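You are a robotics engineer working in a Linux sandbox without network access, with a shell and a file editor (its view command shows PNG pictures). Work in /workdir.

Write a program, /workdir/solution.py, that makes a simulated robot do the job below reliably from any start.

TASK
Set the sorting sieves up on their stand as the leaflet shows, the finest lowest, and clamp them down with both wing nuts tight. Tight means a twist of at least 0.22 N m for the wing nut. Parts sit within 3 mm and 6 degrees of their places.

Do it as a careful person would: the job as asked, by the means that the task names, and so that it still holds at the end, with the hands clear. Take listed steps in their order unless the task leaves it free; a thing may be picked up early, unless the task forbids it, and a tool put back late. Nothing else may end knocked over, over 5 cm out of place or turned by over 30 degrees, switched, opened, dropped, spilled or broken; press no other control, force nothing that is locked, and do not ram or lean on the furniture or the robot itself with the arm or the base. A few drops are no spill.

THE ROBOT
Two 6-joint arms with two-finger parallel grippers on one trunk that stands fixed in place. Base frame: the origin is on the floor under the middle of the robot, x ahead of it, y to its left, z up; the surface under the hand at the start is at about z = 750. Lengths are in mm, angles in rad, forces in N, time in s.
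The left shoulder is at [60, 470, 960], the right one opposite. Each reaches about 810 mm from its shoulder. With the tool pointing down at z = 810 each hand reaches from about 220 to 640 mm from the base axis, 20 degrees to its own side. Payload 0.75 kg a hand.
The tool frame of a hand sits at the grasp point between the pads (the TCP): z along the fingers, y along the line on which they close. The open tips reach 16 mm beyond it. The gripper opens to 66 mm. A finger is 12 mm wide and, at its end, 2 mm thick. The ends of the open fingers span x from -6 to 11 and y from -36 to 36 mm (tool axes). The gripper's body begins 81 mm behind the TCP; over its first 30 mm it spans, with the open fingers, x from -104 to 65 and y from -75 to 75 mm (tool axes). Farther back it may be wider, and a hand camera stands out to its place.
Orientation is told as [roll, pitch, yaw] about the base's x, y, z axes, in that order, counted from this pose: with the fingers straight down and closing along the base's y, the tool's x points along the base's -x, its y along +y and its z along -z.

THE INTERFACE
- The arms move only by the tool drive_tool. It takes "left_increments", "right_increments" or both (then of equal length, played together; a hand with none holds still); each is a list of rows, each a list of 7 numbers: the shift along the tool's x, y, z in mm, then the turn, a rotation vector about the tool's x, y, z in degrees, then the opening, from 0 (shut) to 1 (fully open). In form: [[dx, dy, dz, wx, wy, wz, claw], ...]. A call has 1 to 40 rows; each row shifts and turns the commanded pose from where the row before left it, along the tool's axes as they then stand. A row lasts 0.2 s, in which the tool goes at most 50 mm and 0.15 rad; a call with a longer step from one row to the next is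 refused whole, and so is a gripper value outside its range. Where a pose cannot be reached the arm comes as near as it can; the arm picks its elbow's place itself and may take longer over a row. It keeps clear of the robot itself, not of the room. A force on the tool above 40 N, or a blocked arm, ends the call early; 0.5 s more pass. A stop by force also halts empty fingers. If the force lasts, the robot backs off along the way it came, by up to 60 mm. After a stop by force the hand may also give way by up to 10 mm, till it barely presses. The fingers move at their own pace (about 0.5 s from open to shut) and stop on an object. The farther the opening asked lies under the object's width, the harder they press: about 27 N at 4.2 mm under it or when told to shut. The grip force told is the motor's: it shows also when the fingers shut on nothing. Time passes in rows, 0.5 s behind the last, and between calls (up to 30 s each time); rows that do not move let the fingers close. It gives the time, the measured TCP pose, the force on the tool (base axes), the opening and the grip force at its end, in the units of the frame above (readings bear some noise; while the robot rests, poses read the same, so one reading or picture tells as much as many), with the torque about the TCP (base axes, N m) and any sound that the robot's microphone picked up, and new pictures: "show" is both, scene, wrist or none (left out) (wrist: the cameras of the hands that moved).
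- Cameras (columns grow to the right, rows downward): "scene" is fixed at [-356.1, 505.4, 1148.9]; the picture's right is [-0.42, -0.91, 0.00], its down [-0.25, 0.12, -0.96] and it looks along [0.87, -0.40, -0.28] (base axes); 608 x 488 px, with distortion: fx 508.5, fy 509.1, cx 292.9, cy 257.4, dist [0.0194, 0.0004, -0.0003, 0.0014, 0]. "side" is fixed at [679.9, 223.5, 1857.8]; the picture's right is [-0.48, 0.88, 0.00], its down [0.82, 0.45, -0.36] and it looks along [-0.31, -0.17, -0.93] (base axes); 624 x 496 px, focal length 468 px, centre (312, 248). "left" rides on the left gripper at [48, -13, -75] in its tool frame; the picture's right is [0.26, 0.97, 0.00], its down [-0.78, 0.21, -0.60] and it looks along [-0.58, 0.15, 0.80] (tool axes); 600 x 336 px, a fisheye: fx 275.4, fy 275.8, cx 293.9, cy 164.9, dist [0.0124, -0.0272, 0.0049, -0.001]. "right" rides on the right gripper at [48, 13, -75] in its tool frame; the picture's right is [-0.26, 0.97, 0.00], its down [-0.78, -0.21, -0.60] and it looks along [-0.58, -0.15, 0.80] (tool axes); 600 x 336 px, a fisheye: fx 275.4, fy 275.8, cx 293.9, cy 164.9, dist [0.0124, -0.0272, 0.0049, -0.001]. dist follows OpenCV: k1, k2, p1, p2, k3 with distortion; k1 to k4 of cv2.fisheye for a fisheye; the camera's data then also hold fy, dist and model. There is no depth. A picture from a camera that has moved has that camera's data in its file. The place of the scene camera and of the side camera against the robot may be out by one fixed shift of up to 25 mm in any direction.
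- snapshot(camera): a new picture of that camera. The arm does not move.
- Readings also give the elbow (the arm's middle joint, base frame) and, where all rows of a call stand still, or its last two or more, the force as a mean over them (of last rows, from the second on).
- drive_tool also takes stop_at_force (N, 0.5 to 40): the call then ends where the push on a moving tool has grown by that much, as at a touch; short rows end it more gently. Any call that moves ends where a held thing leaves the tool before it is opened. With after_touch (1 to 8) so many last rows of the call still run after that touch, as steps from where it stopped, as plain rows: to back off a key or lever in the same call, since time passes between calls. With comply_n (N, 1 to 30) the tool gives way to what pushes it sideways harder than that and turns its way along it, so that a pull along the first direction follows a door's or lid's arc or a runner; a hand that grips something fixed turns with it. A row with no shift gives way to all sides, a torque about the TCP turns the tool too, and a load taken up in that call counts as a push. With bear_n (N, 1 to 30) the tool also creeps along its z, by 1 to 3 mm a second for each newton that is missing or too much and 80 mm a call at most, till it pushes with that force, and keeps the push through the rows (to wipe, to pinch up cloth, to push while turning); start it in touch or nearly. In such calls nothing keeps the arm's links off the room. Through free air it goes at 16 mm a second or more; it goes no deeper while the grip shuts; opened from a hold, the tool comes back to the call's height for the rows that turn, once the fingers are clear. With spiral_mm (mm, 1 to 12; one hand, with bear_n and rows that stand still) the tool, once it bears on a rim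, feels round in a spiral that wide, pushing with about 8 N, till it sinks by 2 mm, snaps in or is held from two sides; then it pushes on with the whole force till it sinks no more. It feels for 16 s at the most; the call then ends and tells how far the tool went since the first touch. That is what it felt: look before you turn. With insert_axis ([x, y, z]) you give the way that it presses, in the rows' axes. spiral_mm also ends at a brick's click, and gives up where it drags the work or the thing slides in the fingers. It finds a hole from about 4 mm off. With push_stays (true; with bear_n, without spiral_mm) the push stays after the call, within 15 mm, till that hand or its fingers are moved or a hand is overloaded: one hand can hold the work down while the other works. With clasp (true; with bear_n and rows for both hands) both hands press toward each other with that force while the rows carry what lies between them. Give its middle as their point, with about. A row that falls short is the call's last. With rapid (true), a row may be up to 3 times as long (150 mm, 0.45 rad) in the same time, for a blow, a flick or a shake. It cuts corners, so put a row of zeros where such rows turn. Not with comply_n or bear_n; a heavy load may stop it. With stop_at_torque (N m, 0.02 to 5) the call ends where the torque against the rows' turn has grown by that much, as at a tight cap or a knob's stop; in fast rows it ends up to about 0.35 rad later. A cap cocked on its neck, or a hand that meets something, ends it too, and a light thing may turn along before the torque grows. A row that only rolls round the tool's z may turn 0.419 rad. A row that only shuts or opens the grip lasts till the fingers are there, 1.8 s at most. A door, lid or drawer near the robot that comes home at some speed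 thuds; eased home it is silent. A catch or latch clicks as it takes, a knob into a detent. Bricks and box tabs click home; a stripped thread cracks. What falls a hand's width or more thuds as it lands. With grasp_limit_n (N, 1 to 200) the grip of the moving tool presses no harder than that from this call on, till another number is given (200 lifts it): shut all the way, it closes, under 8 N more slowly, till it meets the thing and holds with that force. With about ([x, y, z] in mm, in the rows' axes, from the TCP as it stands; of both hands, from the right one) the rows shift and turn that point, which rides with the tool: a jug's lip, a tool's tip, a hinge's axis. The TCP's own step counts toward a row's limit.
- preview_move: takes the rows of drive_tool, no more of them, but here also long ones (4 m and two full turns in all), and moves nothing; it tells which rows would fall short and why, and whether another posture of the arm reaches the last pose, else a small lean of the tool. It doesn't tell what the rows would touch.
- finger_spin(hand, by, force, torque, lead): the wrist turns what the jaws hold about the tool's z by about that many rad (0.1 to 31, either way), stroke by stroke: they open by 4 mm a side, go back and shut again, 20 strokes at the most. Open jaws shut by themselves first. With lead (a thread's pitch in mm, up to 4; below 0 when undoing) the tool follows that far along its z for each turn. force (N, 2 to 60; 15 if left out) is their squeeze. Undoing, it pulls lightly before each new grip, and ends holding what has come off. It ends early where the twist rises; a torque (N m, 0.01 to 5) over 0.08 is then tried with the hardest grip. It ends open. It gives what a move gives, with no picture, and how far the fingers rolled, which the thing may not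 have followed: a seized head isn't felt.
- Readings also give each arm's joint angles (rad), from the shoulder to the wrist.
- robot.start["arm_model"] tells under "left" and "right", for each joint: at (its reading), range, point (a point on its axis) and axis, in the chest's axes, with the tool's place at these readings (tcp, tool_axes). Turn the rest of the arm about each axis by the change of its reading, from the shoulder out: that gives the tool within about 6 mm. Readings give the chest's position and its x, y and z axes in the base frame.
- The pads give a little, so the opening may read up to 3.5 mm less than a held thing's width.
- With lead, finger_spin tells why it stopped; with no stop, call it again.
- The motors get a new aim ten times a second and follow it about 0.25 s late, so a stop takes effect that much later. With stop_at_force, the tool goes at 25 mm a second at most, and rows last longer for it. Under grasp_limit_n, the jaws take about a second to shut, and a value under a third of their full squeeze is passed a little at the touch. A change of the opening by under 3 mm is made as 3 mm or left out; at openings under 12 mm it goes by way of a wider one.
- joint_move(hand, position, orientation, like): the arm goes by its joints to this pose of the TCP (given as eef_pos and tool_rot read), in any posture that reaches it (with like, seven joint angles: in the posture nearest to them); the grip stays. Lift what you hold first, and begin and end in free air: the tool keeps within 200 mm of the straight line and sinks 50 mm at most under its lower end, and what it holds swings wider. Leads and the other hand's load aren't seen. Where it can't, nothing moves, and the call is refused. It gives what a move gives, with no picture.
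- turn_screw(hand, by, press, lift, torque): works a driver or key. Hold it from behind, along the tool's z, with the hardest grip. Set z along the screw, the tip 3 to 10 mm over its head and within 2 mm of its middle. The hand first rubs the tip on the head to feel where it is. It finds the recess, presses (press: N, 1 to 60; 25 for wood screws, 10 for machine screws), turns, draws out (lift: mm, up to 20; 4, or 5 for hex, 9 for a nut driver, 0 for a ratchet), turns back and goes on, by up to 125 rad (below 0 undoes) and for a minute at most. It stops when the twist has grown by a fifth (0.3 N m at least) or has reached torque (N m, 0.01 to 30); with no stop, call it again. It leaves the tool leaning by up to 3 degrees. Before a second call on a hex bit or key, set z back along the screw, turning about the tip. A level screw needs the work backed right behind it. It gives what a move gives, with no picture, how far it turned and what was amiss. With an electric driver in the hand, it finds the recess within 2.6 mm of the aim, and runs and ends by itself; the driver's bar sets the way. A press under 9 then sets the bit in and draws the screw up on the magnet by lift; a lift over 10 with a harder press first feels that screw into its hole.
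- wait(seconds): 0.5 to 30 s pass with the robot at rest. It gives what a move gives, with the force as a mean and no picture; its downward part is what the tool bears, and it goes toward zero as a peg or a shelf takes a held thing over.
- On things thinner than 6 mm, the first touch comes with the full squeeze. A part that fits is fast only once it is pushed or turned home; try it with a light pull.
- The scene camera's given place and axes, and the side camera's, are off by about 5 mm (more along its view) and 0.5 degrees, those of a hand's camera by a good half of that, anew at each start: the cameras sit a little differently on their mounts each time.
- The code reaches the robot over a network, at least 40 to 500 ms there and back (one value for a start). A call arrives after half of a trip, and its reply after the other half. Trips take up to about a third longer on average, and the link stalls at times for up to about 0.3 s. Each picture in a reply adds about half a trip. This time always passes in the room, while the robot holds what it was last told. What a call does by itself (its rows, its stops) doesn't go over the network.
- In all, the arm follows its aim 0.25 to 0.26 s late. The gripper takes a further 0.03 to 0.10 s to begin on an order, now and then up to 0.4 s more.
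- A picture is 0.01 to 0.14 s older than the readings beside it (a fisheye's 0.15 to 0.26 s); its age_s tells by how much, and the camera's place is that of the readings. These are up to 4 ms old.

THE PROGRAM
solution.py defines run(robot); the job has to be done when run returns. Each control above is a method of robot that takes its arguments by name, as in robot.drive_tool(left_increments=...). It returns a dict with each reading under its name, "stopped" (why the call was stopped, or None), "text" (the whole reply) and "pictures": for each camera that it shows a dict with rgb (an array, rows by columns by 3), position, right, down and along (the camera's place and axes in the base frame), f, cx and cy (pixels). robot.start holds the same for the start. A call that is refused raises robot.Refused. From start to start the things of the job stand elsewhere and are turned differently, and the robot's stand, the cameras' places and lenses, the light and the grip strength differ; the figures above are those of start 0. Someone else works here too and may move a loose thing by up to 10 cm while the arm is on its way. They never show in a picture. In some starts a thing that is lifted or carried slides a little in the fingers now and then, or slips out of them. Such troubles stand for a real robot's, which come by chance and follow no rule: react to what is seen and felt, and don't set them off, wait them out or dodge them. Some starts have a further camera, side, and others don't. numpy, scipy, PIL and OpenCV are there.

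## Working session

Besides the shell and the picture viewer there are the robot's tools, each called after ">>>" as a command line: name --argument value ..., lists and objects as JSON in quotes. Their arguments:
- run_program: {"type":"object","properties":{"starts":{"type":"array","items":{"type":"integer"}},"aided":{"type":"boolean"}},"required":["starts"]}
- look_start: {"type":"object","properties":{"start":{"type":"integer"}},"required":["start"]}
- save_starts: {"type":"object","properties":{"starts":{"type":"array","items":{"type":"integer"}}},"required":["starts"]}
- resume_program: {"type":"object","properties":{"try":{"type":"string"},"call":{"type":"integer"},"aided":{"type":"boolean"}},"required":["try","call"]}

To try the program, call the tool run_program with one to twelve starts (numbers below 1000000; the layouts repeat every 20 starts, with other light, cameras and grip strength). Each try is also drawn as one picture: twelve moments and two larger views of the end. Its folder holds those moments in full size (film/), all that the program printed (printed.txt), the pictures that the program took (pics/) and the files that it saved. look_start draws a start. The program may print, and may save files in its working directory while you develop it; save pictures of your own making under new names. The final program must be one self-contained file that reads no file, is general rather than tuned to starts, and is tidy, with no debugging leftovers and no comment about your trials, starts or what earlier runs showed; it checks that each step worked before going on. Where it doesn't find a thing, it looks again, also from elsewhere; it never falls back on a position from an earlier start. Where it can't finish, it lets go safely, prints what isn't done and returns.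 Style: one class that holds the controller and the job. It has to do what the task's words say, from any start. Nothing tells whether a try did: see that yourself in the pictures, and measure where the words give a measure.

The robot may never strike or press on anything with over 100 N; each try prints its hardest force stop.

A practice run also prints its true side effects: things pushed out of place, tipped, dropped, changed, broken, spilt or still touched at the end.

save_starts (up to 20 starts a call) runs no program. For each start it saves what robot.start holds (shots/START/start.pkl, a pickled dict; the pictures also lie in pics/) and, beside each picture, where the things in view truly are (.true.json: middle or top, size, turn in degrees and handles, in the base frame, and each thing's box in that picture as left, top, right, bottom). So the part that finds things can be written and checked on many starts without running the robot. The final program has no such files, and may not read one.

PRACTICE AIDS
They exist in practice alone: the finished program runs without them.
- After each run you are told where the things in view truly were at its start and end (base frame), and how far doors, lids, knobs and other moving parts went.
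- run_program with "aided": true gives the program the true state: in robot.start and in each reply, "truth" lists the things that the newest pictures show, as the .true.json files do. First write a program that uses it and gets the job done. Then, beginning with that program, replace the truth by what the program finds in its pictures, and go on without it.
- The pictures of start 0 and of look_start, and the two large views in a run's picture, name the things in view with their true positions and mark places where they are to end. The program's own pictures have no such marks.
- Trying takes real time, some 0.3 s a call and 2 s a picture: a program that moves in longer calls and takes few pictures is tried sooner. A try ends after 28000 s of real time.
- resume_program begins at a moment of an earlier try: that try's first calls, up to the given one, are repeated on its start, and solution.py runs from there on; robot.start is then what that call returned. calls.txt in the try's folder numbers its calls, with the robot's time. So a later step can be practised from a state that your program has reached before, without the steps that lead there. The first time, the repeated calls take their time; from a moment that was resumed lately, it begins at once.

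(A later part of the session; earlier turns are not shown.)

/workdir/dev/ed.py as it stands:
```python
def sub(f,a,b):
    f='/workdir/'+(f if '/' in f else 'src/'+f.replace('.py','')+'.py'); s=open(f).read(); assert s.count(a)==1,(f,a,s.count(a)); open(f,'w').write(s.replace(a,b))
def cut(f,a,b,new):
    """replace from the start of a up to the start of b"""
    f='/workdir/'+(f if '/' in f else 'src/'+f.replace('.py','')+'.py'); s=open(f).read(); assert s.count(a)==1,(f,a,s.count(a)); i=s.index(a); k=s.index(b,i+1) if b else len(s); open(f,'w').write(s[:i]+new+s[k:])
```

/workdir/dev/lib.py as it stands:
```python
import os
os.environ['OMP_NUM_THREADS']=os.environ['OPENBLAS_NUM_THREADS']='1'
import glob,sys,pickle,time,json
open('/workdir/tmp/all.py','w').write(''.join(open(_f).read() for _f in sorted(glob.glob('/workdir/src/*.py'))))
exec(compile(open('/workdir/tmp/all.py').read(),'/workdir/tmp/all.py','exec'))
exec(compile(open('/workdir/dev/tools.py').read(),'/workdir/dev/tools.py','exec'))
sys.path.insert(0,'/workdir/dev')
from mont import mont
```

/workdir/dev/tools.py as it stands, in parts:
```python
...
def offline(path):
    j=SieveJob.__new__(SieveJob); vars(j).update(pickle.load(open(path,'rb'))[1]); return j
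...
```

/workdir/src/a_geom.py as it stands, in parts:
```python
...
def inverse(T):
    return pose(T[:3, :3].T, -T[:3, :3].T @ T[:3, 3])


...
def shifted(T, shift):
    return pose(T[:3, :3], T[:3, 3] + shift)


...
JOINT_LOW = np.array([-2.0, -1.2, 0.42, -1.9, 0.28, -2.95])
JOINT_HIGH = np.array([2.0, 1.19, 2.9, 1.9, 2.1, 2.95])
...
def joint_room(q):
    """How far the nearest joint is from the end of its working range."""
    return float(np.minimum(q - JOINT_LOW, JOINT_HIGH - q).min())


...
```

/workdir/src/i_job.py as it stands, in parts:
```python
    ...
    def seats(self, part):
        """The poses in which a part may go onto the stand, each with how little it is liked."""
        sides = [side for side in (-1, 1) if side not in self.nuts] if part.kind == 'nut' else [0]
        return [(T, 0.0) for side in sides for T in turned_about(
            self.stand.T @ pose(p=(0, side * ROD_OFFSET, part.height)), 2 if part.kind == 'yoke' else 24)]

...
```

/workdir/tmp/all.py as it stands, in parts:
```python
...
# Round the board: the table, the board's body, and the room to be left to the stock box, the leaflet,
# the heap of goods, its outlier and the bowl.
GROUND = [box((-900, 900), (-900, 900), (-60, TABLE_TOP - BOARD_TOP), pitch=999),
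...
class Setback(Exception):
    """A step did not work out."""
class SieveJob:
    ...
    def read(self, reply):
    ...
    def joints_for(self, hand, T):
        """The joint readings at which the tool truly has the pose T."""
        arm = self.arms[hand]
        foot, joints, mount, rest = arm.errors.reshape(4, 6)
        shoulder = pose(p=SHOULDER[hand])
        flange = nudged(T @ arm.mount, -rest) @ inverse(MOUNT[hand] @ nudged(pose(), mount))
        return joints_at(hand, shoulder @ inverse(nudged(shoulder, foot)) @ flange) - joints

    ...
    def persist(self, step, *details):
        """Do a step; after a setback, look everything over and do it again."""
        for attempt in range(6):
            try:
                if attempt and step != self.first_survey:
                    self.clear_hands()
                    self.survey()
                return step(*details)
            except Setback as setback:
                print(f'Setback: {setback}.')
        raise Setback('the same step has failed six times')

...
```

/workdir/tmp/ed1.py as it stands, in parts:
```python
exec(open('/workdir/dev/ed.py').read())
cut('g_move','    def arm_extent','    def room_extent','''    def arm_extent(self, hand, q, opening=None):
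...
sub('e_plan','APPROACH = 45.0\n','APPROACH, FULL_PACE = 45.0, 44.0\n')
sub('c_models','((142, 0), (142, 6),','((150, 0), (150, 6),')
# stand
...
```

View /workdir/runs/037_start114/film.png

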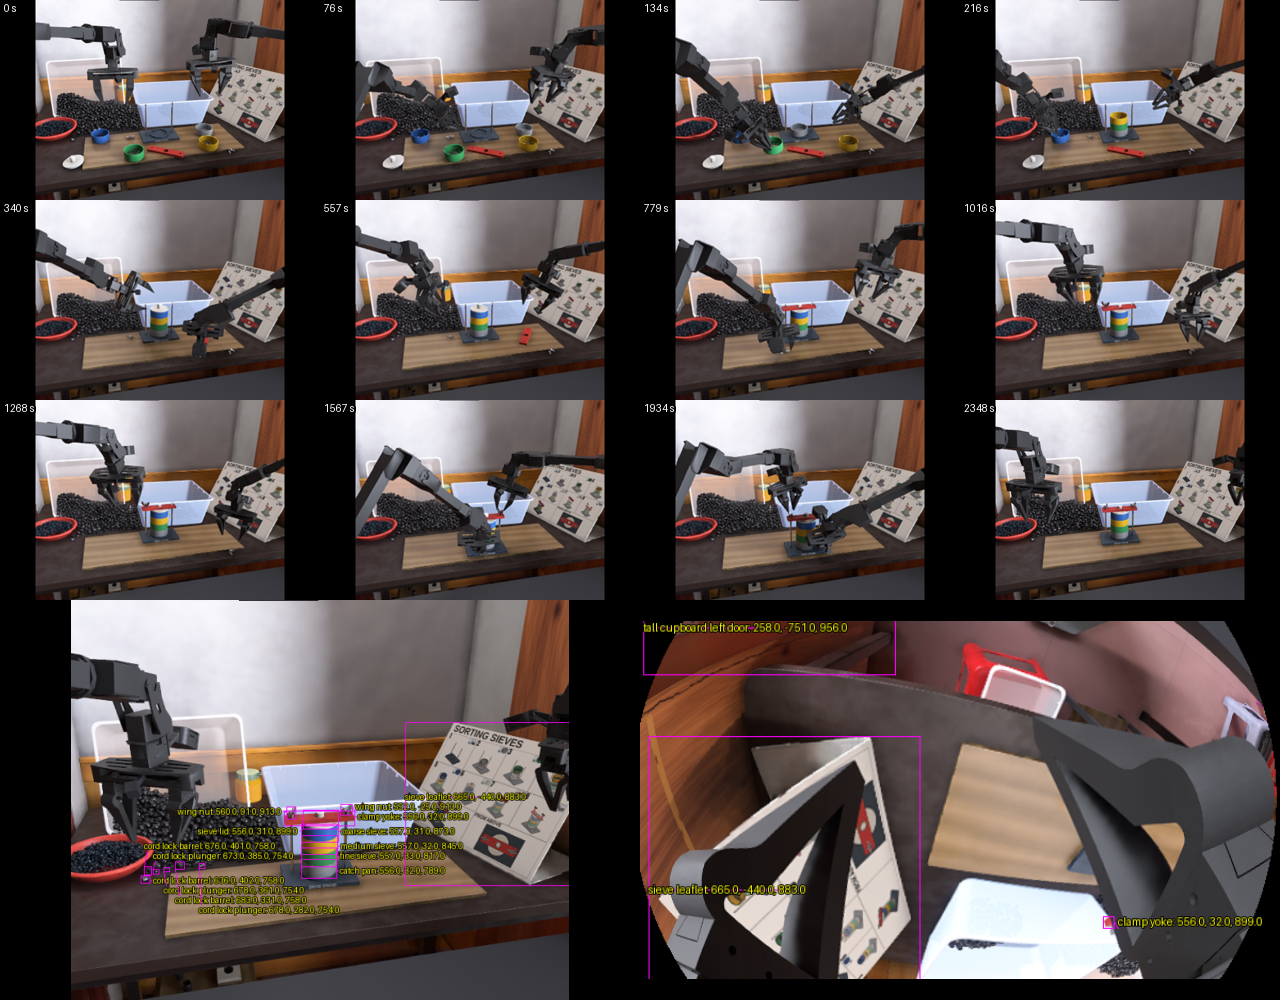

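```bash
cd /workdir; grep -E "^(STEP|PICK|SETDOWN|Setback|  at|  picked|  NUT|ACCEPT)|refit|fingers \(0" runs/037_start114/printed.txt | awk '/STEP install \[.clamp/{p=1} p' | head -70 | cut -c1-190
```

```text
STEP install ['clamp yoke'] t293
PICK clamp yoke right eff 3.92 lean 20.099999999999994 20.0 to [ 531. -173.  759.] 0.0
  fingers (0,) 31.3 20.9
  picked [([441, 34, 792], -124, 1, [786, 799])]
  refit measure [ -0.2   0.1   0.6 -10.7  -1.6  -2.5] 0.95/106 [ 528.3 -173.1  780.9] 1.5 [([526, -172, 786], 150, 1, [779, 792])]
SETDOWN clamp yoke [([528, -171, 764], 150, 0, [759, 769])]
PICK clamp yoke right eff 2.95 lean 49.099999999999994 50.0 to [578.  29. 894.] 0.0
  fingers (0,) 31.6 20.4
  picked [([528, -172, 796], 149, 0, [790, 802])]
  at ['install', '<genexpr>', 'advance', 'insert', 'travel', 'follow', 'follow'] c200 t352
Setback: the right arm does not reach that far.
PICK clamp yoke right eff 3.21 lean 49.69999999999999 50.0 to [578.  29. 894.] 0.0
  fingers (0,) 31.6 21.1
  picked [([526, -172, 792], 148, 1, [786, 798])]
  at ['install', '<genexpr>', 'advance', 'insert', 'travel', 'follow', 'follow'] c236 t450
Setback: the right arm does not reach that far.
PICK clamp yoke right eff 3.32 lean 49.900000000000006 50.0 to [578.  29. 894.] 0.0
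  fingers (0,) 31.6 21.1
  picked [([524, -173, 793], 146, 1, [787, 798])]
  at ['install', '<genexpr>', 'advance', 'insert', 'travel', 'follow', 'follow'] c271 t538
Setback: the right arm does not reach that far.
PICK clamp yoke right eff 3.42 lean 50.099999999999994 50.0 to [578.  29. 894.] 0.0
  fingers (0,) 31.6 21.0
  picked [([523, -173, 791], 146, 1, [785, 798])]
  refit measure [-0.1  0.5 -0.3 -4.4 21.8  6.9] 0.93/237 [577.8  28.8 926.2] 1.0 [([575, 30, 932], -90, 1, [926, 937])]
  refit measure [-0.1  0.1 -0.4 -3.3 18.1  0.4] 0.93/241 [577.4  27.6 914. ] 1.5 [([574, 29, 920], -90, 1, [914, 926])]
  refit measure [  0.8  -0.4  -0.1   3.1 -11.6  -3.6] 0.93/220 [578.7  28.3 893.7] 1.2 [([575, 30, 900], -90, 1, [893, 906])]
  refit accept [ 0.8 -0.  -0.3  0.7 12.9  4. ] 0.96/274 [578.7  28.6 893.2] 0.7 [([576, 30, 899], -90, 0, [894, 904])]
ACCEPT clamp yoke [ 0.81 -0.03 -0.  ] [([576, 30, 899], -90, 0, [894, 904])]
STEP survey [] t657
STEP install ['wing nut'] t704
  NUT 0.79/206 [588.3 153.3 766.2] 94 [0.3  0.95 0.  ] [([586, 154, 766], 96, 90, [754, 779])]
PICK wing nut left eff 3.36 lean 22.5 22.5 to [465. 111. 766.] 90.0
  fingers (0,) 16.4 10.3
  picked [([581, 153, 792], 98, 89, [779, 805])]
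  refit measure [  1.6   0.    0.4 -37.4 -19.8  66.1] 0.86/105 [464.5 112.4 790. ] 91.2 [([453, 115, 790], -100, 86, [776, 803])]
SETDOWN wing nut [([455, 114, 766], -101, 90, [754, 779])]
  NUT 0.89/116 [458.1 113.  766.2] -102 [0.35 0.94 0.  ] [([455, 114, 766], -101, 90, [754, 779])]
PICK wing nut left eff 1.43 lean 18.19999999999999 59.3 to [465.  81. 761.] 16.0
  fingers (0,) 34.4 9.9
  picked [([454, 115, 795], -101, 90, [782, 807])]
  refit measure [ -1.3  -0.8  -0.2 -25.    6.  -17.3] 0.76/105 [463.8  81.9 785.9] 16.7 [([465, 85, 795], 114, 17, [783, 806])]
SETDOWN wing nut [([464, 83, 768], 113, 0, [759, 778])]
  NUT 0.90/112 [465.7  81.7 768.3] 112 [-0.  0.  1.] [([464, 83, 768], 113, 0, [759, 778])]
PICK wing nut left eff 0.81 lean 30.0 30.0 to [578.  87. 910.] 0.0
  fingers (0,) 34.1 21.3
  picked [([464, 82, 801], 113, 0, [792, 811])]
  refit measure [ 0.5 -0.2  0.1 16.1 30.1 22.1] 0.81/162 [577.9  87.8 928.7] 2.2 [([575, 89, 938], 60, 0, [929, 947])]
  refit measure [ -0.3  -0.   -0.2   5.5  -6.6 -11. ] 0.78/162 [576.8  87.1 924. ] 0.4 [([573, 89, 933], 58, 2, [924, 943])]
  refit measure [ -0.   -0.5   0.   -5.2 -37.9  -1.4] 0.84/163 [576.8  86.8 921.9] 2.2 [([574, 88, 931], 59, 5, [921, 941])]
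  refit measure [ 0.4  0.4 -0.3 12.8 36.2  4.1] 0.83/153 [578.3  86.5 909.7] 0.8 [([575, 88, 919], 61, 0, [910, 928])]
  refit accept [ 0.2 -0.1  0.  23.5 17.1 15.2] 0.86/225 [578.1  86.5 909.8] 1.7 [([575, 88, 919], 61, 0, [910, 928])]
ACCEPT wing nut [ 0.81 -0.03 -0.  ] [([575, 88, 919], 61, 0, [910, 928])]
STEP survey [] t858
STEP install ['wing nut'] t910
  NUT 0.67/224 [ 401.6 -225.9  756.6] -60 [ 0.01  0.83 -0.56] [([399, -224, 758], -60, 133, [746, 770])]
  NUT 0.31/230 [ 351.8 -292.1  759.2] 91 [ 0. -0.  1.] [([399, -224, 758], -60, 133, [746, 770])]
  NUT 0.38/224 [ 360.1 -441.2  759.2] 90 [0. 0. 1.] [([399, -224, 758], -60, 133, [746, 770])]
  NUT 0.29/232 [ 360.6 -267.2  759.3] 67 [-0.  0.  1.] [([399, -224, 758], -60, 133, [746, 770])]
  NUT 0.52/208 [ 451.4 -409.8  757.2] 76 [ 0.25  0.97 -0.  ] [([399, -224, 758], -60, 133, [746, 770])]
PICK wing nut right eff 17.74 lean 7.5 7.5 to [ 465. -219.  771.] 124.0
  fingers (0,) 30.4 8.9
  at ['install', '<genexpr>', 'advance', 'pick', 'pick', 'check_grip'] c473 t1013
Setback: the right hand has no hold of the wing nut.
  NUT 0.76/223 [ 399.8 -225.9  756.6] -54 [ 0.    0.83 -0.56] [([398, -224, 757], -54, 123, [745, 768])]
PICK wing nut right eff 13.86 lean 7.5 7.5 to [ 465. -219.  771.] 124.0
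  fingers (0,) 27.3 10.0
  at ['install', '<genexpr>', 'advance', 'pick', 'pick', 'check_grip'] c508 t1101
Setback: the right hand has no hold of the wing nut.
  NUT 0.80/228 [ 399.6 -224.5  756.6] -49 [ 0.03  0.83 -0.56] [([398, -223, 757], -49, 123, [745, 768])]
```

```bash
cd /workdir; grep -E "^(STEP|PICK|SETDOWN|Setback|  picked|  NUT|ACCEPT)|fingers \(0|steer (0|-1) " runs/037_start114/printed.txt | awk '/t910/{p=1} p' | sed -n 7,36p | cut -c1-150; sed -n 30,142p src/e_plan.py; grep -n "def offline" -A12 dev/*.py | cut -c1-220
```

```text
PICK wing nut right eff 17.74 lean 7.5 7.5 to [ 465. -219.  771.] 124.0
  steer 0 [-0.1  0.7  3.2 10.   8.6 -8.5] [-8. -5.  9.]
  steer 0 [-0.1  0.6  3.1  8.   8.6 -6.1] [-4. -2.  8.]
  steer -1 [-0.1  0.7  3.1  8.   8.6 -6.1] [-7. -4. 10.]
  fingers (0,) 30.4 8.9
Setback: the right hand has no hold of the wing nut.
  NUT 0.76/223 [ 399.8 -225.9  756.6] -54 [ 0.    0.83 -0.56] [([398, -224, 757], -54, 123, [745, 768])]
PICK wing nut right eff 13.86 lean 7.5 7.5 to [ 465. -219.  771.] 124.0
  steer 0 [ 0.3 -0.1  1.5 -9.8 -9.7  4.1] [-6. -4.  7.]
  fingers (0,) 27.3 10.0
Setback: the right hand has no hold of the wing nut.
  NUT 0.80/228 [ 399.6 -224.5  756.6] -49 [ 0.03  0.83 -0.56] [([398, -223, 757], -49, 123, [745, 768])]
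PICK wing nut right eff 13.85 lean 7.5 7.5 to [ 465. -209.  771.] 124.0
  steer 0 [-0.6 -0.2  2.4 -0.3 -2.2 -0.8] [-7. -4.  8.]
  steer 0 [-0.4 -0.1  2.4 -0.3 -2.3 -2.8] [-6. -4.  8.]
  steer -1 [-0.4 -0.   2.4  0.7 -0.3 -3.1] [-6. -3. 10.]
  fingers (0,) 27.3 10.1
Setback: the right hand has no hold of the wing nut.
  NUT 0.79/228 [ 399.  -224.8  756.6] -43 [-0.    0.83 -0.56] [([397, -223, 757], -42, 123, [745, 768])]
PICK wing nut right eff 11.16 lean 15.0 15.0 to [ 465. -209.  771.] 123.9
  steer 0 [ 0.8 -0.5  0.9 -6.6  8.7 18.3] [-3. -2.  5.]
  fingers (0,) 13.0 9.4
  picked [([398, -228, 788], -29, 91, [776, 799])]
  steer -1 [ 1.   0.5  1.   2.4 -5.9  8.3] [-6. -4.  3.]
SETDOWN wing nut [([456, -212, 766], -68, 90, [754, 779])]
  NUT 0.85/108 [ 458.1 -213.1  766.3] -69 [-0.28  0.96  0.  ] [([456, -212, 766], -68, 90, [754, 779])]
PICK wing nut right eff 2.12 lean 16.900000000000006 43.400000000000006 to [ 465. -149.  763.] 32.0
  steer 0 [-0.2  0.7  2.3 18.2 -5.  23. ] [-5. -2.  6.]
  steer 0 [-0.1  0.6  2.2 18.3 -5.1 21. ] [-6. -4.  7.]
  steer -1 [ 0.   0.6  2.2 18.2 -5.1 21. ] [-5. -4.  9.]

def lying_grasps(T):
    """Grasps of a lying nut, by its wing tips or else its hub's ends, the fingers' corners on the ground."""
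    def corner_at(point, R):
        return tips_at(point - 4.5 * math.tanh(3 * R[:, 0] @ down) * R[:, 0], R)

    down, ground = -T[2, :3], lowest(NUT, T)
    across = unit(down * [0, 1, 1])
    low_tip = WING_TIP * [1.12 * np.sign(down[0]), 1, 1]
    past_tips = WING_TIP[2] * Z + min(5.0, 0.5 + carry(T, low_tip)[2] - ground) * across
    under_hub = 6 * Z + (carry(T, 6 * Z)[2] - ground) * down
    for lean, flip in itertools.product(np.arange(-180, 180, 7.5) * DEG, (0, math.pi)):
        R = hand_axes(90 * DEG, lean) @ turn(flip * Z)
        if R[:, 2] @ across > 0.65:
            for share, dislike in ((0.5, 0), (0.75, 2), (1.0, 6))[:3 if abs(down[0]) > 0.15 else 1]:
                levelled = pose(turn(share * np.cross(across, down)), low_tip) @ shifted(corner_at(past_tips, R), -low_tip)
                yield levelled, dislike + (R[:, 0] @ down) ** 2, 34.0
        for skew in np.arange(-60, 61, 15) * DEG if abs(lean) < 50 * DEG else ():
            R = T[:3, :3].T @ hand_axes(heading(T[:3, 2]) + 90 * DEG + flip + skew, lean)
            yield corner_at(under_hub, R), 1 + 20 * down[2] ** 2 + lean ** 2 + 8 * skew ** 2, 14.3


def grasps(part):
    """Tool poses, in a part's own frame, that hold it, with how little each is liked and the width held."""
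    if part.kind == 'nut' and is_lying(part.T):
        yield from lying_grasps(part.T)
        return
    for lean in np.arange(-50, 51, 10) * DEG:
        R = hand_axes(90 * DEG if part.kind in ('yoke', 'nut') else 0.0, lean)
        if part.kind == 'sieve':
            for side in (-1, 1):
                point = (9 * math.sin(lean), side * (SIEVE_RADIUS - 1.5), SIEVE_HEIGHT - 15 * math.cos(lean))
                yield tips_at(point, R), lean ** 2, 2.5
        elif part.kind == 'lid':
            yield tips_at(20 * Z + 4 * R[:, 2], R), lean ** 2, 2 * KNOB_RADIUS
        elif part.kind == 'yoke' and is_lying(part.T):
            for T in turned_about(pose(turn(np.sign(part.T[2, 0]) * 90 * DEG * Y), YOKE_HEIGHT / 2 * Z), 2):
                yield T @ tips_at(4 * Z, R), lean ** 2, YOKE_HEIGHT
        elif part.kind == 'yoke':
            for along in (-45, -30, 0, 30, 45):
                yield tips_at((0, along, 1.5 + 5 * abs(math.sin(lean))), R), lean ** 2 + (along / 50) ** 2, 2 * YOKE_HALF[0]
        else:
            yield tips_at(WING_TIP[2] * Z + 6 * R[:, 2], R), lean ** 2, 34.0
            yield pose(turn(90 * DEG * Z)) @ tips_at(6.5 * Z + 4 * R[:, 2], R), 8 + lean ** 2, 2 * HUB_RADIUS


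def turned_about(T, count=24):
    """T turned about its own z in so many even steps."""
    return [T @ upright((0, 0, 0), 2 * math.pi * k / count) for k in range(count)]


def alike(part):
    """The poses that a part may as well be taken to have."""
    return turned_about(part.T, 24 if part.kind in ROUND else 1 if is_lying(part.T) else 2)


def parking_poses(part, spot, R):
    """Poses in which a part touches the board at a spot, tilted as by R and turned every way."""
    return [resting(part.pieces, turn(yaw * Z) @ R, spot, BOARD_TOP) for yaw in np.arange(0, 360, 20) * DEG]


def backed_off(T, distance=APPROACH):
    """The tool pose from which T is approached: back along the fingers and up."""
    return shifted(T, distance * unit(Z - T[:3, 2]))


def within_reach(hand, T):
    return norm(T[:3, 3] - WRIST_TO_TCP * T[:3, 2] - SHOULDER[hand]) < UPPER_ARM + FOREARM + 25


def strain(q):
    """How awkward a posture is: without end outside the joints' ranges, great near their ends."""
    if joint_room(q) < 0:
        return math.inf
    return float(np.exp(-np.minimum(q - JOINT_LOW, JOINT_HIGH - q) / [0.1, 0.1, 0.35, 0.2, 0.2, 0.1]).sum())


def stride(a, b):
    """The length of a move between two postures, in mm of the hand's way or their like in turning."""
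    return norm((b - a) * [500, 500, 400, 280, 280, 280])


def stopovers(hand, q):
    """The posture q, and others that have the hand higher or nearer to the robot."""
    T = tool_pose(hand, q)
    inward = compass(heading(SHOULDER[hand] - T[:3, 3]))
    shifts = itertools.product((0, 50, 110, 175), (0, 50, 100), (0, 90))
    others = [joints_at(hand, shifted(T, up * Z - back * X + near * inward)) for up, back, near in shifts][1:]
    return [q] + [other for other in others if joint_room(other) > 0]


def paced(postures, free):
    """One posture for each row along a way through these; the arm strays with its speed, so it slows down near things."""
    steps = np.vstack([np.linspace(a, b, 1 + int(stride(a, b) / 15), endpoint=False)
                       for a, b in zip(postures, postures[1:])] + postures[-1:])
    marks = np.cumsum([0] + [1e-6 + stride(a, b) * FULL_PACE / np.clip(1.2 * free((a + b) / 2), 10, FULL_PACE)
                             for a, b in zip(steps, steps[1:])])
    at = eased(marks[-1], FULL_PACE) * marks[-1]
    return list(np.stack([np.interp(at, marks, joint) for joint in steps.T], 1))


def doubt_at_rest(thing, shift):
    """The covariance of a resting thing's pose."""
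    doubt = spread((shift, shift, 0.3), (0.005, 0.005, 1e-4 if thing.kind in ROUND else 0.08))
    if thing.kind == 'nut':
        return doubt + spread(0, (0, 0, 0.1), thing.T[:3, :3])
    return doubt + doubt_in_hand(thing, 1.0) if norm(thing.T[:2, 2]) > 0.03 else doubt


def doubt_in_hand(part, shift):
    return spread(shift, np.array([1, 1, 0.01 if part.kind in ROUND else 1]) * shift / 35, part.T[:3, :3])


dev/tools.py:49:def offline(path):
dev/tools.py-50-    j=SieveJob.__new__(SieveJob); vars(j).update(pickle.load(open(path,'rb'))[1]); return j
dev/tools.py-51-def tilt_of(T): return round(math.acos(max(-1,min(1,T[2,2])))/DEG,1)
```

```bash
cd /workdir; cat > tmp/t_reach.py <<'E'
exec(open('/workdir/dev/lib.py').read())
import glob
for f in sorted(glob.glob('/workdir/runs/037_start114/ck_2*_fail.pkl')):
    j=offline(f); arm=j.arms['right']; part=arm.held
    for goal,_ in j.seats(part):
        T=shifted(goal,(part.mouth+12)*Z)@inverse(arm.grip); q=j.joints_for('right',T)
        print(f[-14:],'goal q',q.round(2),round(joint_room(q),3),'now',arm.q.round(2))
        if joint_room(q)>-0.2:
            for up in (0,20,35,45): print('   ',up,round(joint_room(j.joints_for('right',shifted(goal,up*Z)@inverse(arm.grip))),3),end='')
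            print()
print(JOINT_LOW,JOINT_HIGH)
E
python3 tmp/t_reach.py; grep -n "def joint_room" -A4 src/a_geom.py; grep -n "def joints_at" -A24 src/a_geom.py
```

```text
k_200_fail.pkl goal q [ 0.94  1.25  0.19 -0.66  2.33 -0.98] -0.235 now [ 0.94  0.81  1.42 -0.97  1.1  -1.09]
k_200_fail.pkl goal q [0.49 1.1  0.38 0.85 1.28 1.95] -0.045 now [ 0.94  0.81  1.42 -0.97  1.1  -1.09]
    0 0.097    20 0.034    35 -0.041    45 -0.13
k_236_fail.pkl goal q [ 0.94  1.25  0.2  -0.66  2.33 -0.98] -0.232 now [ 0.95  0.84  1.39 -0.96  1.13 -1.09]
k_236_fail.pkl goal q [0.49 1.1  0.37 0.84 1.28 1.95] -0.046 now [ 0.95  0.84  1.39 -0.96  1.13 -1.09]
    0 0.097    20 0.033    35 -0.043    45 -0.134
k_271_fail.pkl goal q [ 0.93  1.25  0.2  -0.65  2.33 -0.98] -0.232 now [ 0.95  0.85  1.38 -0.95  1.15 -1.09]
k_271_fail.pkl goal q [0.49 1.1  0.37 0.83 1.28 1.96] -0.051 now [ 0.95  0.85  1.38 -0.95  1.15 -1.09]
    0 0.096    20 0.031    35 -0.047    45 -0.146
[-2.   -1.2   0.42 -1.9   0.28 -2.95] [2.   1.19 2.9  1.9  2.1  2.95]
178:def joint_room(q):
179-    """How far the nearest joint is from the end of its working range."""
180-    return float(np.minimum(q - JOINT_LOW, JOINT_HIGH - q).min())
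181-
182-
164:def joints_at(hand, T):
165-    """The joint angles, elbow up, that come nearest to the tool pose T."""
166-    d = T[:3, 3] - WRIST_TO_TCP * T[:3, 2] - SHOULDER[hand]
167-    cosine = min(1.0, max(-1.0, (d @ d - UPPER_ARM ** 2 - FOREARM ** 2) / (2 * UPPER_ARM * FOREARM)))
168-    bend = math.acos(cosine)
169-    lean = (math.atan2(math.hypot(d[0], d[1]), d[2])
170-            - math.atan2(FOREARM * math.sin(bend), UPPER_ARM + FOREARM * cosine))
171-    fore = turn(heading(d) * Z) @ turn((lean + bend - math.pi / 2) * Y)
172-    M = fore.T @ T[:3, :3] @ turn(-math.pi / 2 * Y)
173-    return np.array([heading(d), lean - UPPER_ARM_CRANK, bend + UPPER_ARM_CRANK,
174-                     math.atan2(M[1, 0], -M[2, 0]), math.acos(min(1.0, max(-1.0, M[0, 0]))),
175-                     math.atan2(M[0, 1], M[0, 2])])
176-
177-
178-def joint_room(q):
179-    """How far the nearest joint is from the end of its working range."""
180-    return float(np.minimum(q - JOINT_LOW, JOINT_HIGH - q).min())
181-
182-
183-def fewest_joints(J, error):
184-    """The joint steps that undo most of an error, given that each joint that moves also scatters."""
185-    def outcome(chosen):
186-        step = np.zeros(6)
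187-        step[chosen] = np.linalg.solve(J[:, chosen].T @ J[:, chosen] + 100 * np.eye(len(chosen)), J[:, chosen].T @ error)
188-        return norm(error - J @ step) ** 2 + ((J * JOINT_SCATTER)[:, chosen] ** 2).sum(), step
```

```bash
cd /workdir; awk '/PICK wing/{n++} n==4' runs/037_start115/printed.txt | grep -E "steer (3.8|-1.5)|refit|PICK|Setback|picked" | cut -c1-150 | head -40
```

```text
PICK wing nut right eff 0.87 lean 30.0 30.0 to [479.  37. 910.] 0.0
  picked [([383, -176, 800], 17, 0, [791, 810])]
  refit measure [  1.4   0.9   0.7 -23.5  10.4  12.8] 0.77/184 [481.6  36.2 932.5] 1.4 [([477, 37, 942], -44, 1, [932, 951])]
  refit measure [ 0.3 -0.3 -0.  -4.  -9.1  9.3] 0.76/187 [479.3  36.1 920.7] 0.5 [([474, 37, 930], -44, 2, [920, 940])]
  steer 3.8 [ 0.2  0.3  6.8 -2.7  1.2 -3.2] [-2. -2.  2.]
  steer 3.8 [ 0.3  0.4  6.8 -3.7  3.2  3.3] [-3. -4.  2.]
  refit measure [0.4 0.5 0.1 4.7 0.2 0.4] 0.80/184 [479.4  36.9 921.8] 0.1 [([474, 38, 931], -44, 2, [921, 941])]
  steer 3.8 [ 1.2  0.9  7.9 -0.8  1.6  5.1] [0. 0. 2.]
  steer 3.8 [ 0.5  0.6  7.4 -3.5  8.9  5. ] [-6. -6.  2.]
  refit measure [-0.  -0.4 -0.1  2.9  3.6 -6.9] 0.81/184 [478.8  36.6 924.3] 0.3 [([474, 38, 933], -44, 2, [924, 943])]
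  steer 3.8 [ 0.7  0.2  6.6 -2.8  7.3  6.1] [ -8. -10.  -0.]
  steer 3.8 [ 0.7  0.9  7.3 -2.1  5.4 17.5] [-4. -5.  2.]
  refit measure [-0.2  0.2 -0.1 18.2 11.  -8.7] 0.76/184 [479.1  36.3 923.1] 1.2 [([474, 37, 932], -44, 2, [922, 942])]
  steer 3.8 [ 0.9  1.7  7.2  7.1  3.7 36.5] [2. 2. 5.]
  steer 3.8 [ 1.3  1.2  6.   0.9  5.7 34.8] [2. 2. 3.]
  refit measure [ 0.1  0.1  0.4 25.3  4.8 12.4] 0.76/186 [479.6  36.6 925.4] 1.8 [([474, 37, 935], -42, 2, [925, 944])]
  steer 3.8 [ 1.2  1.1  7.  13.8  3.8 77.3] [-4. -4.  2.]
  steer 3.8 [ 0.6  1.5  8.  14.4  7.7 76.2] [0. 0. 2.]
  refit measure [ 0.1 -0.1 -0.2 -1.6 -2.8  9.2] 0.78/189 [479.   37.5 924.4] 1.2 [([474, 38, 934], -40, 2, [924, 944])]
  steer 3.8 [ 0.7  1.5  7.1 14.3  8.3 78.5] [-2. -1.  2.]
  steer 3.8 [ 1.3  0.9  6.6 14.2  0.5 79.2] [2. 3. 4.]
  refit measure [ 0.4  0.2  0.2  5.4 -6.9 -3.8] 0.77/185 [479.9  36.7 923.6] 1.6 [([474, 38, 933], -40, 2, [923, 943])]
  steer 3.8 [ 1.   2.   7.9 26.3 -1.3 79.4] [1. 1. 4.]
  steer 3.8 [ 1.   1.5  7.5 20.7  1.1 73.3] [-4. -5.  2.]
Setback: the wing nut does not go into its place.
```

```bash
cd /workdir; cat > tmp/t_auto.py <<'E'
import glob,re,numpy as np
import matplotlib
E
cat > tmp/t_auto.py <<'E'
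import glob,re,numpy as np
for d in sorted(glob.glob('/workdir/runs/037_start*')):
    seqs=[];lead=np.zeros(2)
    for l in open(d+'/printed.txt'):
        if l.startswith('PICK'): lead=np.zeros(2); seqs.append([])
        m=re.match(r'  steer (3.8) \[(.*?)\]',l)
        if m:
            r=np.array([float(x) for x in m[2].split()]); miss=r[:2]+lead; lead=np.clip(lead-miss/2,-1.5,1.5)
            seqs[-1].append('%.1f,%.1f%s'%(*miss,'*' if r[2]<5.25 else ''))
    for s in seqs:
        if s: print(d[-3:],' '.join(s))
E
python3 tmp/t_auto.py
```

```text
102 0.4,0.0 0.1,-0.4 0.4,0.6 1.1,1.3 0.1,0.2 -0.1,-0.8*
102 0.1,-0.6*
103 -0.4,0.7*
103 0.4,-0.6 0.0,0.6*
106 0.0,0.3 0.3,0.3*
106 -0.1,0.5 0.7,0.7 -0.3,0.2 -0.1,0.0*
112 0.4,0.8 -0.1,-0.6*
112 0.7,0.2 0.1,1.2 0.8,0.6 -0.4,-0.8 -0.3,-0.7*
113 0.1,-0.3*
113 -0.7,-0.2*
114 0.8,0.1 0.7,-0.3 -0.2,0.6*
114 0.7,-0.2 0.5,1.6 0.1,0.9 -0.0,-0.7*
115 1.0,1.1 0.2,0.9 0.8,-0.5 -0.1,0.6 -0.2,-0.5*
115 0.2,0.3 0.2,0.2 1.0,0.6 -0.2,0.0 0.1,-0.4 0.1,0.5 0.2,1.1 0.5,0.0 0.2,-0.1 -0.5,0.4 -0.2,0.2 0.5,-0.5 -0.0,0.8 -0.0,0.0
115 0.9,0.7 0.0,0.2*
116 0.5,-0.3 -0.5,0.4*
116 0.5,1.3 0.9,0.2 -0.1,-0.4 -0.3,-0.1*
117 -0.3,0.2*
117 0.0,0.5 1.0,0.9 -0.6,-0.5*
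118 0.7,0.5 1.4,0.3 -0.4,0.8 0.6,-0.0 -0.4,0.4*
118 1.2,1.4 -0.2,0.0 0.2,-0.1 0.6,0.2 0.3,0.8 -1.3,-0.4*
119 0.5,-0.2*
119 1.0,0.1 0.9,0.2 0.1,0.9 -0.7,-0.1*
122 1.2,0.5 1.2,-0.1 -0.5,0.8 0.0,-0.6 0.4,1.3 0.0,-0.0 -0.7,-0.1*
122 -0.2,-0.3*
```

```bash
cd /workdir; for s in 102 122 119 103; do echo == $s; grep -E "^(PICK wing|SETDOWN|Setback|  picked|  NUT|ACCEPT wing)|fingers \(0|refit measure" runs/037_start$s/printed.txt | awk '/NUT/{p=1} p' | grep -B6 -A1 Setback | cut -c1-150; done
```

```text
== 102
  NUT 0.77/223 [ 413.8 -262.1  766.4] 64 [-0.35  0.94 -0.  ] [([407, -262, 766], 66, 90, [754, 779])]
PICK wing nut right eff 1.73 lean 24.69999999999999 44.0 to [ 400. -178.  762.] 24.0
  fingers (0,) 34.0 7.8
Setback: the right arm was stopped: stopped in row 4 (right hand): the held thing left the tool; the commanded pose is now the measured one.
  NUT 0.79/224 [ 414.2 -261.5  766.3] 66 [-0.34  0.94 -0.  ] [([407, -262, 766], 67, 90, [754, 779])]
--
  refit measure [ -0.9  -0.9  -0.2 -29.1  17.1  -3.8] 0.77/182 [481.3 -80.7 920.9] 2.9 [([474, -79, 930], -44, 3, [920, 940])]
  refit measure [ 0.6  0.3 -0.3 11.9 -4.6 22.2] 0.79/182 [482.9 -79.4 909.7] 2.5 [([475, -78, 919], -44, 0, [910, 928])]
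ACCEPT wing nut [ 0.66  0.09 -0.  ] [([475, -78, 919], -44, 0, [910, 928])]
  NUT 0.76/207 [ 506.9 -174.8  766.1] 38 [-0.31  0.95 -0.  ] [([500, -174, 766], 37, 90, [754, 779])]
PICK wing nut right eff 4.27 lean 22.5 22.5 to [ 370. -108.  766.] 90.0
  fingers (0,) 15.1 8.5
Setback: the right arm was stopped: stopped in row 4 (right hand): the held thing left the tool; the commanded pose is now the measured one.
  NUT 0.75/203 [ 507.3 -175.6  766.1] 12 [-0.31  0.95 -0.  ] [([500, -175, 766], 12, 90, [754, 779])]
== 122
PICK wing nut right eff 1.73 lean 24.599999999999994 44.0 to [ 399. -178.  762.] 24.0
  fingers (0,) 34.3 8.7
  picked [([405, -263, 795], 62, 89, [782, 807])]
  refit measure [-0.2 -0.4 -0.5 -3.8 40.6 -1. ] 0.63/104 [ 397.8 -180.2  784.2] 24.6 [([393, -183, 793], 39, 23, [781, 804])]
SETDOWN wing nut [([394, -177, 768], 39, 0, [759, 778])]
  NUT 0.51/117 [ 403.1 -177.4  768.2] 47 [ 0. -0.  1.] [([394, -177, 768], 39, 0, [759, 778])]
Setback: the wing nut has not stayed where it was put.
  NUT 0.68/231 [ 400.4 -177.1  768.3] 39 [-0.  0.  1.] [([394, -177, 768], 39, 0, [759, 778])]
--
PICK wing nut right eff 1.88 lean 17.30000000000001 51.30000000000001 to [369. -78. 762.] 24.0
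  fingers (0,) 34.3 8.1
  picked [([355, -114, 798], -67, 91, [785, 810])]
  refit measure [ 0.1 -0.1 -0.2 11.3 -4.8 11.5] 0.70/99 [372.6 -79.1 788.4] 23.5 [([369, -81, 797], 62, 25, [785, 808])]
SETDOWN wing nut [([364, -80, 768], 59, 0, [759, 778])]
  NUT 0.54/97 [377.9 -93.1 766.4] 101 [0.21 0.98 0.  ] [([364, -80, 768], 59, 0, [759, 778])]
Setback: the wing nut has not stayed where it was put.
  NUT 0.75/232 [371.3 -80.5 768.1] 59 [-0.  0.  1.] [([364, -80, 768], 59, 0, [759, 778])]
== 119
  refit measure [-0.  -0.  -0.9  7.4  1.2 -1.7] 0.74/175 [474.5 -78.6 909.9] 0.6 [([475, -78, 919], 1, 0, [910, 928])]
ACCEPT wing nut [ 0.39 -0.07 -0.  ] [([475, -78, 919], 1, 0, [910, 928])]
  NUT 0.79/225 [ 390.4 -247.2  766.2] 58 [0.29 0.96 0.  ] [([392, -247, 766], 58, 90, [754, 779])]
PICK wing nut right eff 1.11 lean 31.0 44.19999999999999 to [ 381. -168.  761.] 16.0
  fingers (0,) 34.3 8.3
  picked [([391, -248, 794], 57, 90, [782, 807])]
Setback: the right arm was stopped: stopped in row 6 (right hand): the held thing left the tool; the commanded pose is now the measured one.
  NUT 0.83/233 [ 365.5 -237.3  766.3] -98 [0.03 1.   0.  ] [([367, -237, 766], 82, 90, [759, 774])]
== 103
PICK wing nut right eff 2.45 lean 9.699999999999989 58.5 to [427. -79. 763.] 32.0
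  fingers (0,) 34.4 9.5
  picked [([451, -102, 796], 100, 90, [784, 809])]
  refit measure [  1.5   0.6  -0.2 -76.7  16.6 -65.3] 0.82/100 [427.4 -78.3 784.8] 33.4 [([428, -78, 793], 75, 34, [780, 806])]
SETDOWN wing nut [([422, -77, 768], 67, 0, [759, 778])]
  NUT 0.44/113 [442.5 -87.5 766.3] 46 [0.05 1.   0.  ] [([422, -77, 768], 67, 0, [759, 778])]
Setback: the wing nut has not stayed where it was put.
  NUT 0.72/230 [426.2 -78.8 768.1] 67 [ 0. -0.  1.] [([422, -77, 768], 67, 0, [759, 778])]
```

```bash
cd /workdir; python3 - <<'E'
exec(open('/workdir/dev/ed.py').read())
sub('a_geom','''    """How far the nearest joint is from the end of its working range."""
    return float(np.minimum(q - JOINT_LOW, JOINT_HIGH - q).min())
''','''    """How far the nearest joint is from the end of its working range; the elbow's angle counts for less."""
    return float((np.minimum(q - JOINT_LOW, JOINT_HIGH - q) * [1, 1, 0.35, 1, 1, 1]).min())
''')
sub('m_run','for attempt in range(6):','for attempt in range(9):')
sub('m_run',"raise Setback('the same step has failed six times')","raise Setback('the same step keeps failing')")
sub('c_models',"# the heap of goods, its outlier and the bowl.","# the goods that lie heaped and loose, and the bowl.")
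E
sed -n 28,210p src/a_geom.py; cat src/b_solids.py
```

```text
    return v / (np.linalg.norm(v, axis=-1, keepdims=True) + 1e-12)


def norm(v):
    return float(np.linalg.norm(v))


def wrap(angle, period=2 * math.pi):
    return (angle + period / 2) % period - period / 2


def heading(v):
    return math.atan2(v[1], v[0])


def compass(angle):
    return np.array([math.cos(angle), math.sin(angle), 0.0])


def turn(vector):
    return cv2.Rodrigues(np.asarray(vector, float))[0]


def turn_vector(R):
    return Rotation.from_matrix(R).as_rotvec()


def turn_between(a, b):
    axis = np.cross(a, b)
    return turn(unit(axis) * math.atan2(norm(axis), np.dot(a, b)))


def pose(R=np.eye(3), p=(0, 0, 0)):
    T = np.eye(4)
    T[:3, :3], T[:3, 3] = R, p
    return T


def upright(p, yaw=0.0):
    return pose(turn(yaw * Z), p)


def inverse(T):
    return pose(T[:3, :3].T, -T[:3, :3].T @ T[:3, 3])


def carry(T, points):
    return np.asarray(points, float) @ T[:3, :3].T + T[:3, 3]


def shifted(T, shift):
    return pose(T[:3, :3], T[:3, 3] + shift)


def nudged(T, twist):
    """T shifted by twist[:3] and turned about its own origin by twist[3:] (base axes)."""
    return pose(turn(twist[3:]) @ T[:3, :3], T[:3, 3] + twist[:3])


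def gap(A, B):
    """The twist that nudges A onto B."""
    return np.r_[B[:3, 3] - A[:3, 3], turn_vector(B[:3, :3] @ A[:3, :3].T)]


def lever(offset):
    """Maps a body's twist about one point to its twist about a point that far from there."""
    A = np.eye(6)
    A[:3, 3:] = np.cross(np.eye(3), offset).T
    return A


def spread(shift, tilt, R=np.eye(3)):
    """Covariance of a twist with these standard deviations along and about the axes R."""
    B = block_diag(R * np.asarray(shift, float), R * np.asarray(tilt, float))
    return B @ B.T


def hand_axes(yaw, lean=0.0, toward=None):
    """Tool axes: fingers down, turned by yaw, their tips then swung by lean toward a heading."""
    toward = yaw if toward is None else toward
    return turn(lean * np.cross(compass(toward), Z)) @ turn(yaw * Z) @ np.diag([-1.0, 1.0, -1.0])


# ---------------------------------------------------------------- the arms

UPPER_ARM, UPPER_ARM_CRANK, FOREARM, WRIST_TO_TCP = 305.85, 0.196, 300.0, 199.75
SHOULDER = {hand: np.array([60.0, 470.0 * SIDE[hand], 960.0]) for hand in HANDS}
JOINT_SIGN = {'left': np.array([-1, 1, 1, -1, 1, -1]), 'right': np.ones(6)}
JOINT_LOW = np.array([-2.0, -1.2, 0.42, -1.9, 0.28, -2.95])
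JOINT_HIGH = np.array([2.0, 1.19, 2.9, 1.9, 2.1, 2.95])
FULL_OPENING = 66.0
LEAST_STEP = 1.1  # the motors ignore smaller changes of the commanded pose
# How far each joint gives to the weights at the wrist, along the tool's z and along its x.
GIVE = np.array([[0, 0.043, 0.032, 0, 0, 0], [0, 4, 2, 5, 5.5, 0], [0, 0, 0, 1, 2.8, 2]]) / 1000
FRICTION_LAG = np.array([5.2, 13.0, 8.5, 2.2, 3.0, 5.8]) / 1000
JOINT_STIFFNESS = np.array([43, 265, 227, 78, 37, 10.4]) * 1000  # N mm for each rad
JOINT_SCATTER = np.array([1.5, 2.0, 3.0, 0.5, 0.5, 1.5]) / 1000
MOUNT = {hand: pose(Rotation.from_matrix([[0.256 * s, -0.777, -0.575], [0.967, 0.206 * s, 0.153 * s],
                                          [0.0, -0.595, 0.8035]]).as_matrix(), (48.4, -12.8 * s, -74.7))
         for hand, s in SIDE.items()}
# How far off these may be: the arm's foot, its joints' zeros, the camera's mount, and a rest
# that changes with the posture.
ARM_ERRORS = np.array([15, 15, 2.5, 0.004, 0.004, 0.02] + [0.03] * 6
                      + [3] * 3 + [0.006] * 3 + [0.7] * 3 + [0.0025] * 3)


def chain(hand, q):
    """The tool's pose, and a point on each joint's axis with that axis."""
    waist = turn(q[0] * Z)
    elbow = SHOULDER[hand] + waist @ turn((q[1] + UPPER_ARM_CRANK) * Y) @ (UPPER_ARM * Z)
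    fore = waist @ turn((q[1] + q[2] - math.pi / 2) * Y)
    wrist = elbow + FOREARM * fore[:, 0]
    bent = fore @ turn(q[3] * X) @ turn(q[4] * Y)
    R = bent @ turn(q[5] * X) @ turn(math.pi / 2 * Y)
    points = np.array([SHOULDER[hand], SHOULDER[hand], elbow, wrist, wrist, wrist])
    axes = np.array([Z, waist[:, 1], waist[:, 1], fore[:, 0], bent[:, 1], bent[:, 0]])
    return pose(R, wrist + WRIST_TO_TCP * R[:, 2]), points, axes


def tool_pose(hand, q):
    return chain(hand, q)[0]


def jacobian(hand, q, at):
    """The twist of a frame at this point of the hand for each joint's turn."""
    _, points, axes = chain(hand, q)
    return np.vstack([np.cross(axes, at - points).T, axes.T])


def sag(hand, q):
    """How far the arm's weight pulls each joint off its aim."""
    T, points, axes = chain(hand, q)
    levers = GIVE[0, :, None] * (points[3] - points) + GIVE[1:].T @ T[:3, [2, 0]].T
    return (np.cross(Z, levers) * axes).sum(1)


def joints_at(hand, T):
    """The joint angles, elbow up, that come nearest to the tool pose T."""
    d = T[:3, 3] - WRIST_TO_TCP * T[:3, 2] - SHOULDER[hand]
    cosine = min(1.0, max(-1.0, (d @ d - UPPER_ARM ** 2 - FOREARM ** 2) / (2 * UPPER_ARM * FOREARM)))
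    bend = math.acos(cosine)
    lean = (math.atan2(math.hypot(d[0], d[1]), d[2])
            - math.atan2(FOREARM * math.sin(bend), UPPER_ARM + FOREARM * cosine))
    fore = turn(heading(d) * Z) @ turn((lean + bend - math.pi / 2) * Y)
    M = fore.T @ T[:3, :3] @ turn(-math.pi / 2 * Y)
    return np.array([heading(d), lean - UPPER_ARM_CRANK, bend + UPPER_ARM_CRANK,
                     math.atan2(M[1, 0], -M[2, 0]), math.acos(min(1.0, max(-1.0, M[0, 0]))),
                     math.atan2(M[0, 1], M[0, 2])])


def joint_room(q):
    """How far the nearest joint is from the end of its working range; the elbow's angle counts for less."""
    return float((np.minimum(q - JOINT_LOW, JOINT_HIGH - q) * [1, 1, 0.35, 1, 1, 1]).min())


def fewest_joints(J, error):
    """The joint steps that undo most of an error, given that each joint that moves also scatters."""
    def outcome(chosen):
        step = np.zeros(6)
        step[chosen] = np.linalg.solve(J[:, chosen].T @ J[:, chosen] + 100 * np.eye(len(chosen)), J[:, chosen].T @ error)
        return norm(error - J @ step) ** 2 + ((J * JOINT_SCATTER)[:, chosen] ** 2).sum(), step

    subsets = (list(c) for n in range(1, 7) for c in itertools.combinations(range(6), n))
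    return min(map(outcome, subsets), key=lambda result: result[0])[1]


def row_steps(start, end):
    """Poses from start to end, no farther apart than one row may go."""
    twist = gap(start, end)
    rolls = norm(twist[:3]) < 1e-6 and norm(np.cross(twist[3:], end[:3, 2])) < 1e-6
    count = max(1, math.ceil(max(norm(twist[:3]) / 49, norm(twist[3:]) / (0.41 if rolls else 0.148))))
    return [nudged(start, twist * (k + 1) / count) for k in range(count)]


def eased(length, pace):
    """Shares of a way, one for each row, with a gentle start and a gentler end."""
    for count in itertools.count(1):
        k = np.arange(count)
        steps = np.minimum(pace, np.minimum(9.0 * (k + 1), 2.5 * (count - k) ** 1.7))
        if steps.sum() >= length:
            return np.cumsum(steps) / steps.sum()


# ---------------------------------------------------------------- solids

def stroke(a, b, pitch):
    """Points about pitch apart between a and b."""
    n = max(1, round(norm(b - a) / pitch))
    return a + np.outer((np.arange(n) + 0.5) / n, b - a)


def solid(corners, planes, edges, paint, radius=None, ends=None, hollow=False):
    """A convex piece. Each row of its edges holds a point, the edge's way and both faces' normals."""
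    middle = corners.mean(0)
    return Record(corners=corners, planes=np.array(planes), edges=np.array(edges), paint=paint,
                  middle=middle, size=np.linalg.norm(corners - middle, axis=1).max(),
                  radius=radius, ends=ends, hollow=hollow)


def hull(corners, paint=None, pitch=4.0):
    corners = np.array(corners, float)
    mesh = ConvexHull(corners)
    edges = []
    for i, neighbours in enumerate(mesh.neighbors):
        for j in neighbours[neighbours > i]:
            first, second = mesh.equations[[i, j], :3]
            if first @ second < 0.999:
                a, b = corners[np.intersect1d(mesh.simplices[i], mesh.simplices[j])]
                edges += [(p, unit(b - a), first, second) for p in stroke(a, b, pitch)]
    return solid(corners, np.unique(mesh.equations.round(5), axis=0), edges, paint)


def box(xs, ys, zs, paint=None, pitch=4.0):
    return hull(list(itertools.product(xs, ys, zs)), paint, pitch)


def drum(radius, low, high, paint=None, y=0.0, count=48, hollow=False):
    """An upright cylinder; a hollow one is a hole in another piece."""
    ring = np.array([compass(a) for a in np.arange(count) * 2 * math.pi / count])
    ends = np.array([[0, y, low], [0, y, high]], float)
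    out = -1 if hollow else 1
    edges = [(end + radius * r, np.cross(Z, r), out * r, up)
             for end, up in zip(ends, (-Z, Z)) for r in ring]
    facets = np.array([compass(a) for a in np.arange(32) * math.pi / 16])
    planes = [(*r, -0.995 * radius - r[1] * y) for r in facets] + [(0, 0, -1, low), (0, 0, 1, -high)]
    return solid(np.vstack([end + radius * facets for end in ends]), planes, edges, paint, radius, ends, hollow)


def moved(piece, T):
    """A copy of the piece at an upright pose."""
    normals, edges = piece.planes[:, :3] @ T[:3, :3].T, piece.edges @ T[:3, :3].T
    edges[:, 0] += T[:3, 3]
    return solid(carry(T, piece.corners), np.c_[normals, piece.planes[:, 3] - normals @ T[:3, 3]], edges,
                 piece.paint, piece.radius, carry(T, piece.ends) if piece.radius else None, piece.hollow)


def lowest(pieces, T):
    return min(carry(T, piece.corners)[:, 2].min() for piece in pieces)


def edges_seen(piece, eye):
    """Points on the piece's edges that face the eye, the way out across each, and if it is outline."""
    points, way, first, second = piece.edges.transpose(1, 0, 2)
    sight = unit(eye - points)
    front = np.stack([(first * sight).sum(1), (second * sight).sum(1)]) > 0
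    out = unit(np.cross(way, sight))
    out *= np.sign((out * (first + second)).sum(1) + 1e-9)[:, None]
    keep, outline = front.any(0), ~front.all(0)
    if piece.hollow:
        share = (piece.ends[1, 2] - points[:, 2]) / np.maximum(sight[:, 2], 1e-3)
        keep &= np.linalg.norm(points + share[:, None] * sight - piece.ends[1], axis=1) < piece.radius + 0.01
    points, out, outline = points[keep], out[keep], outline[keep]
    if piece.radius and not piece.hollow and norm((eye - piece.ends[0])[:2]) > piece.radius * 1.02:
        to_eye = eye - piece.ends[0]
        half = math.acos(piece.radius / norm(to_eye[:2]))
        axis = stroke(*piece.ends, min(4.0, norm(piece.ends[1] - piece.ends[0]) / 5))
        for side in (compass(heading(to_eye) + half), compass(heading(to_eye) - half)):
            points = np.vstack([points, axis + piece.radius * side])
            out = np.vstack([out, np.tile(side, (len(axis), 1))])
            outline = np.r_[outline, np.ones(len(axis), bool)]
    return points, out, outline


def hides(piece, T, eye, points, grown=0.0):
    """Which points the piece, at T and grown by so much, hides from the eye."""
    back = inverse(T)
    start = piece.planes[:, :3] @ carry(back, eye) + piece.planes[:, 3] - grown
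    end = carry(back, points) @ piece.planes[:, :3].T + piece.planes[:, 3] - grown
    crossing = start / np.where(np.abs(start - end) < 1e-9, 1e-9, start - end)
    enter = np.where(start > 0, np.where(end < 0, crossing, 2.0), 0.0).max(1)
    leave = np.where((start <= 0) & (end > 0), crossing, 1.0).min(1)
    return enter < leave


def half_sphere(step):
    rings = [(up, 4 * max(1, round(math.pi / 2 / step * math.cos(up)))) for up in np.arange(0, 1.56, step)]
    return np.array([Z] + [math.cos(up) * compass(2 * math.pi * k / count) + math.sin(up) * Z
                           for up, count in rings for k in range(count)])


WAYS = half_sphere(7.5 * DEG)


def span(points, berth=0.0):
    """From where to where the points, with this berth round them, reach along each of WAYS."""
    along = points @ WAYS.T
    return np.array([[along.min(0) - berth, along.max(0) + berth]], np.float32)


def extent(bodies, berth=0.0):
    """The spans of all pieces of these (pieces, pose) pairs."""
    return np.vstack([span(carry(T, piece.corners), berth)
                      for pieces, T in bodies for piece in pieces if not piece.hollow])


def joined(a, b):
    """The spans of the hulls round pairs of pieces."""
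    return np.stack([np.minimum(a, b)[:, 0], np.maximum(a, b)[:, 1]], 1)


def clearance(a, b):
    """A lower bound of the distance between two extents."""
    return float(np.maximum(a[:, None, 0] - b[:, 1], b[:, 0] - a[:, None, 1]).max(2).min())
```

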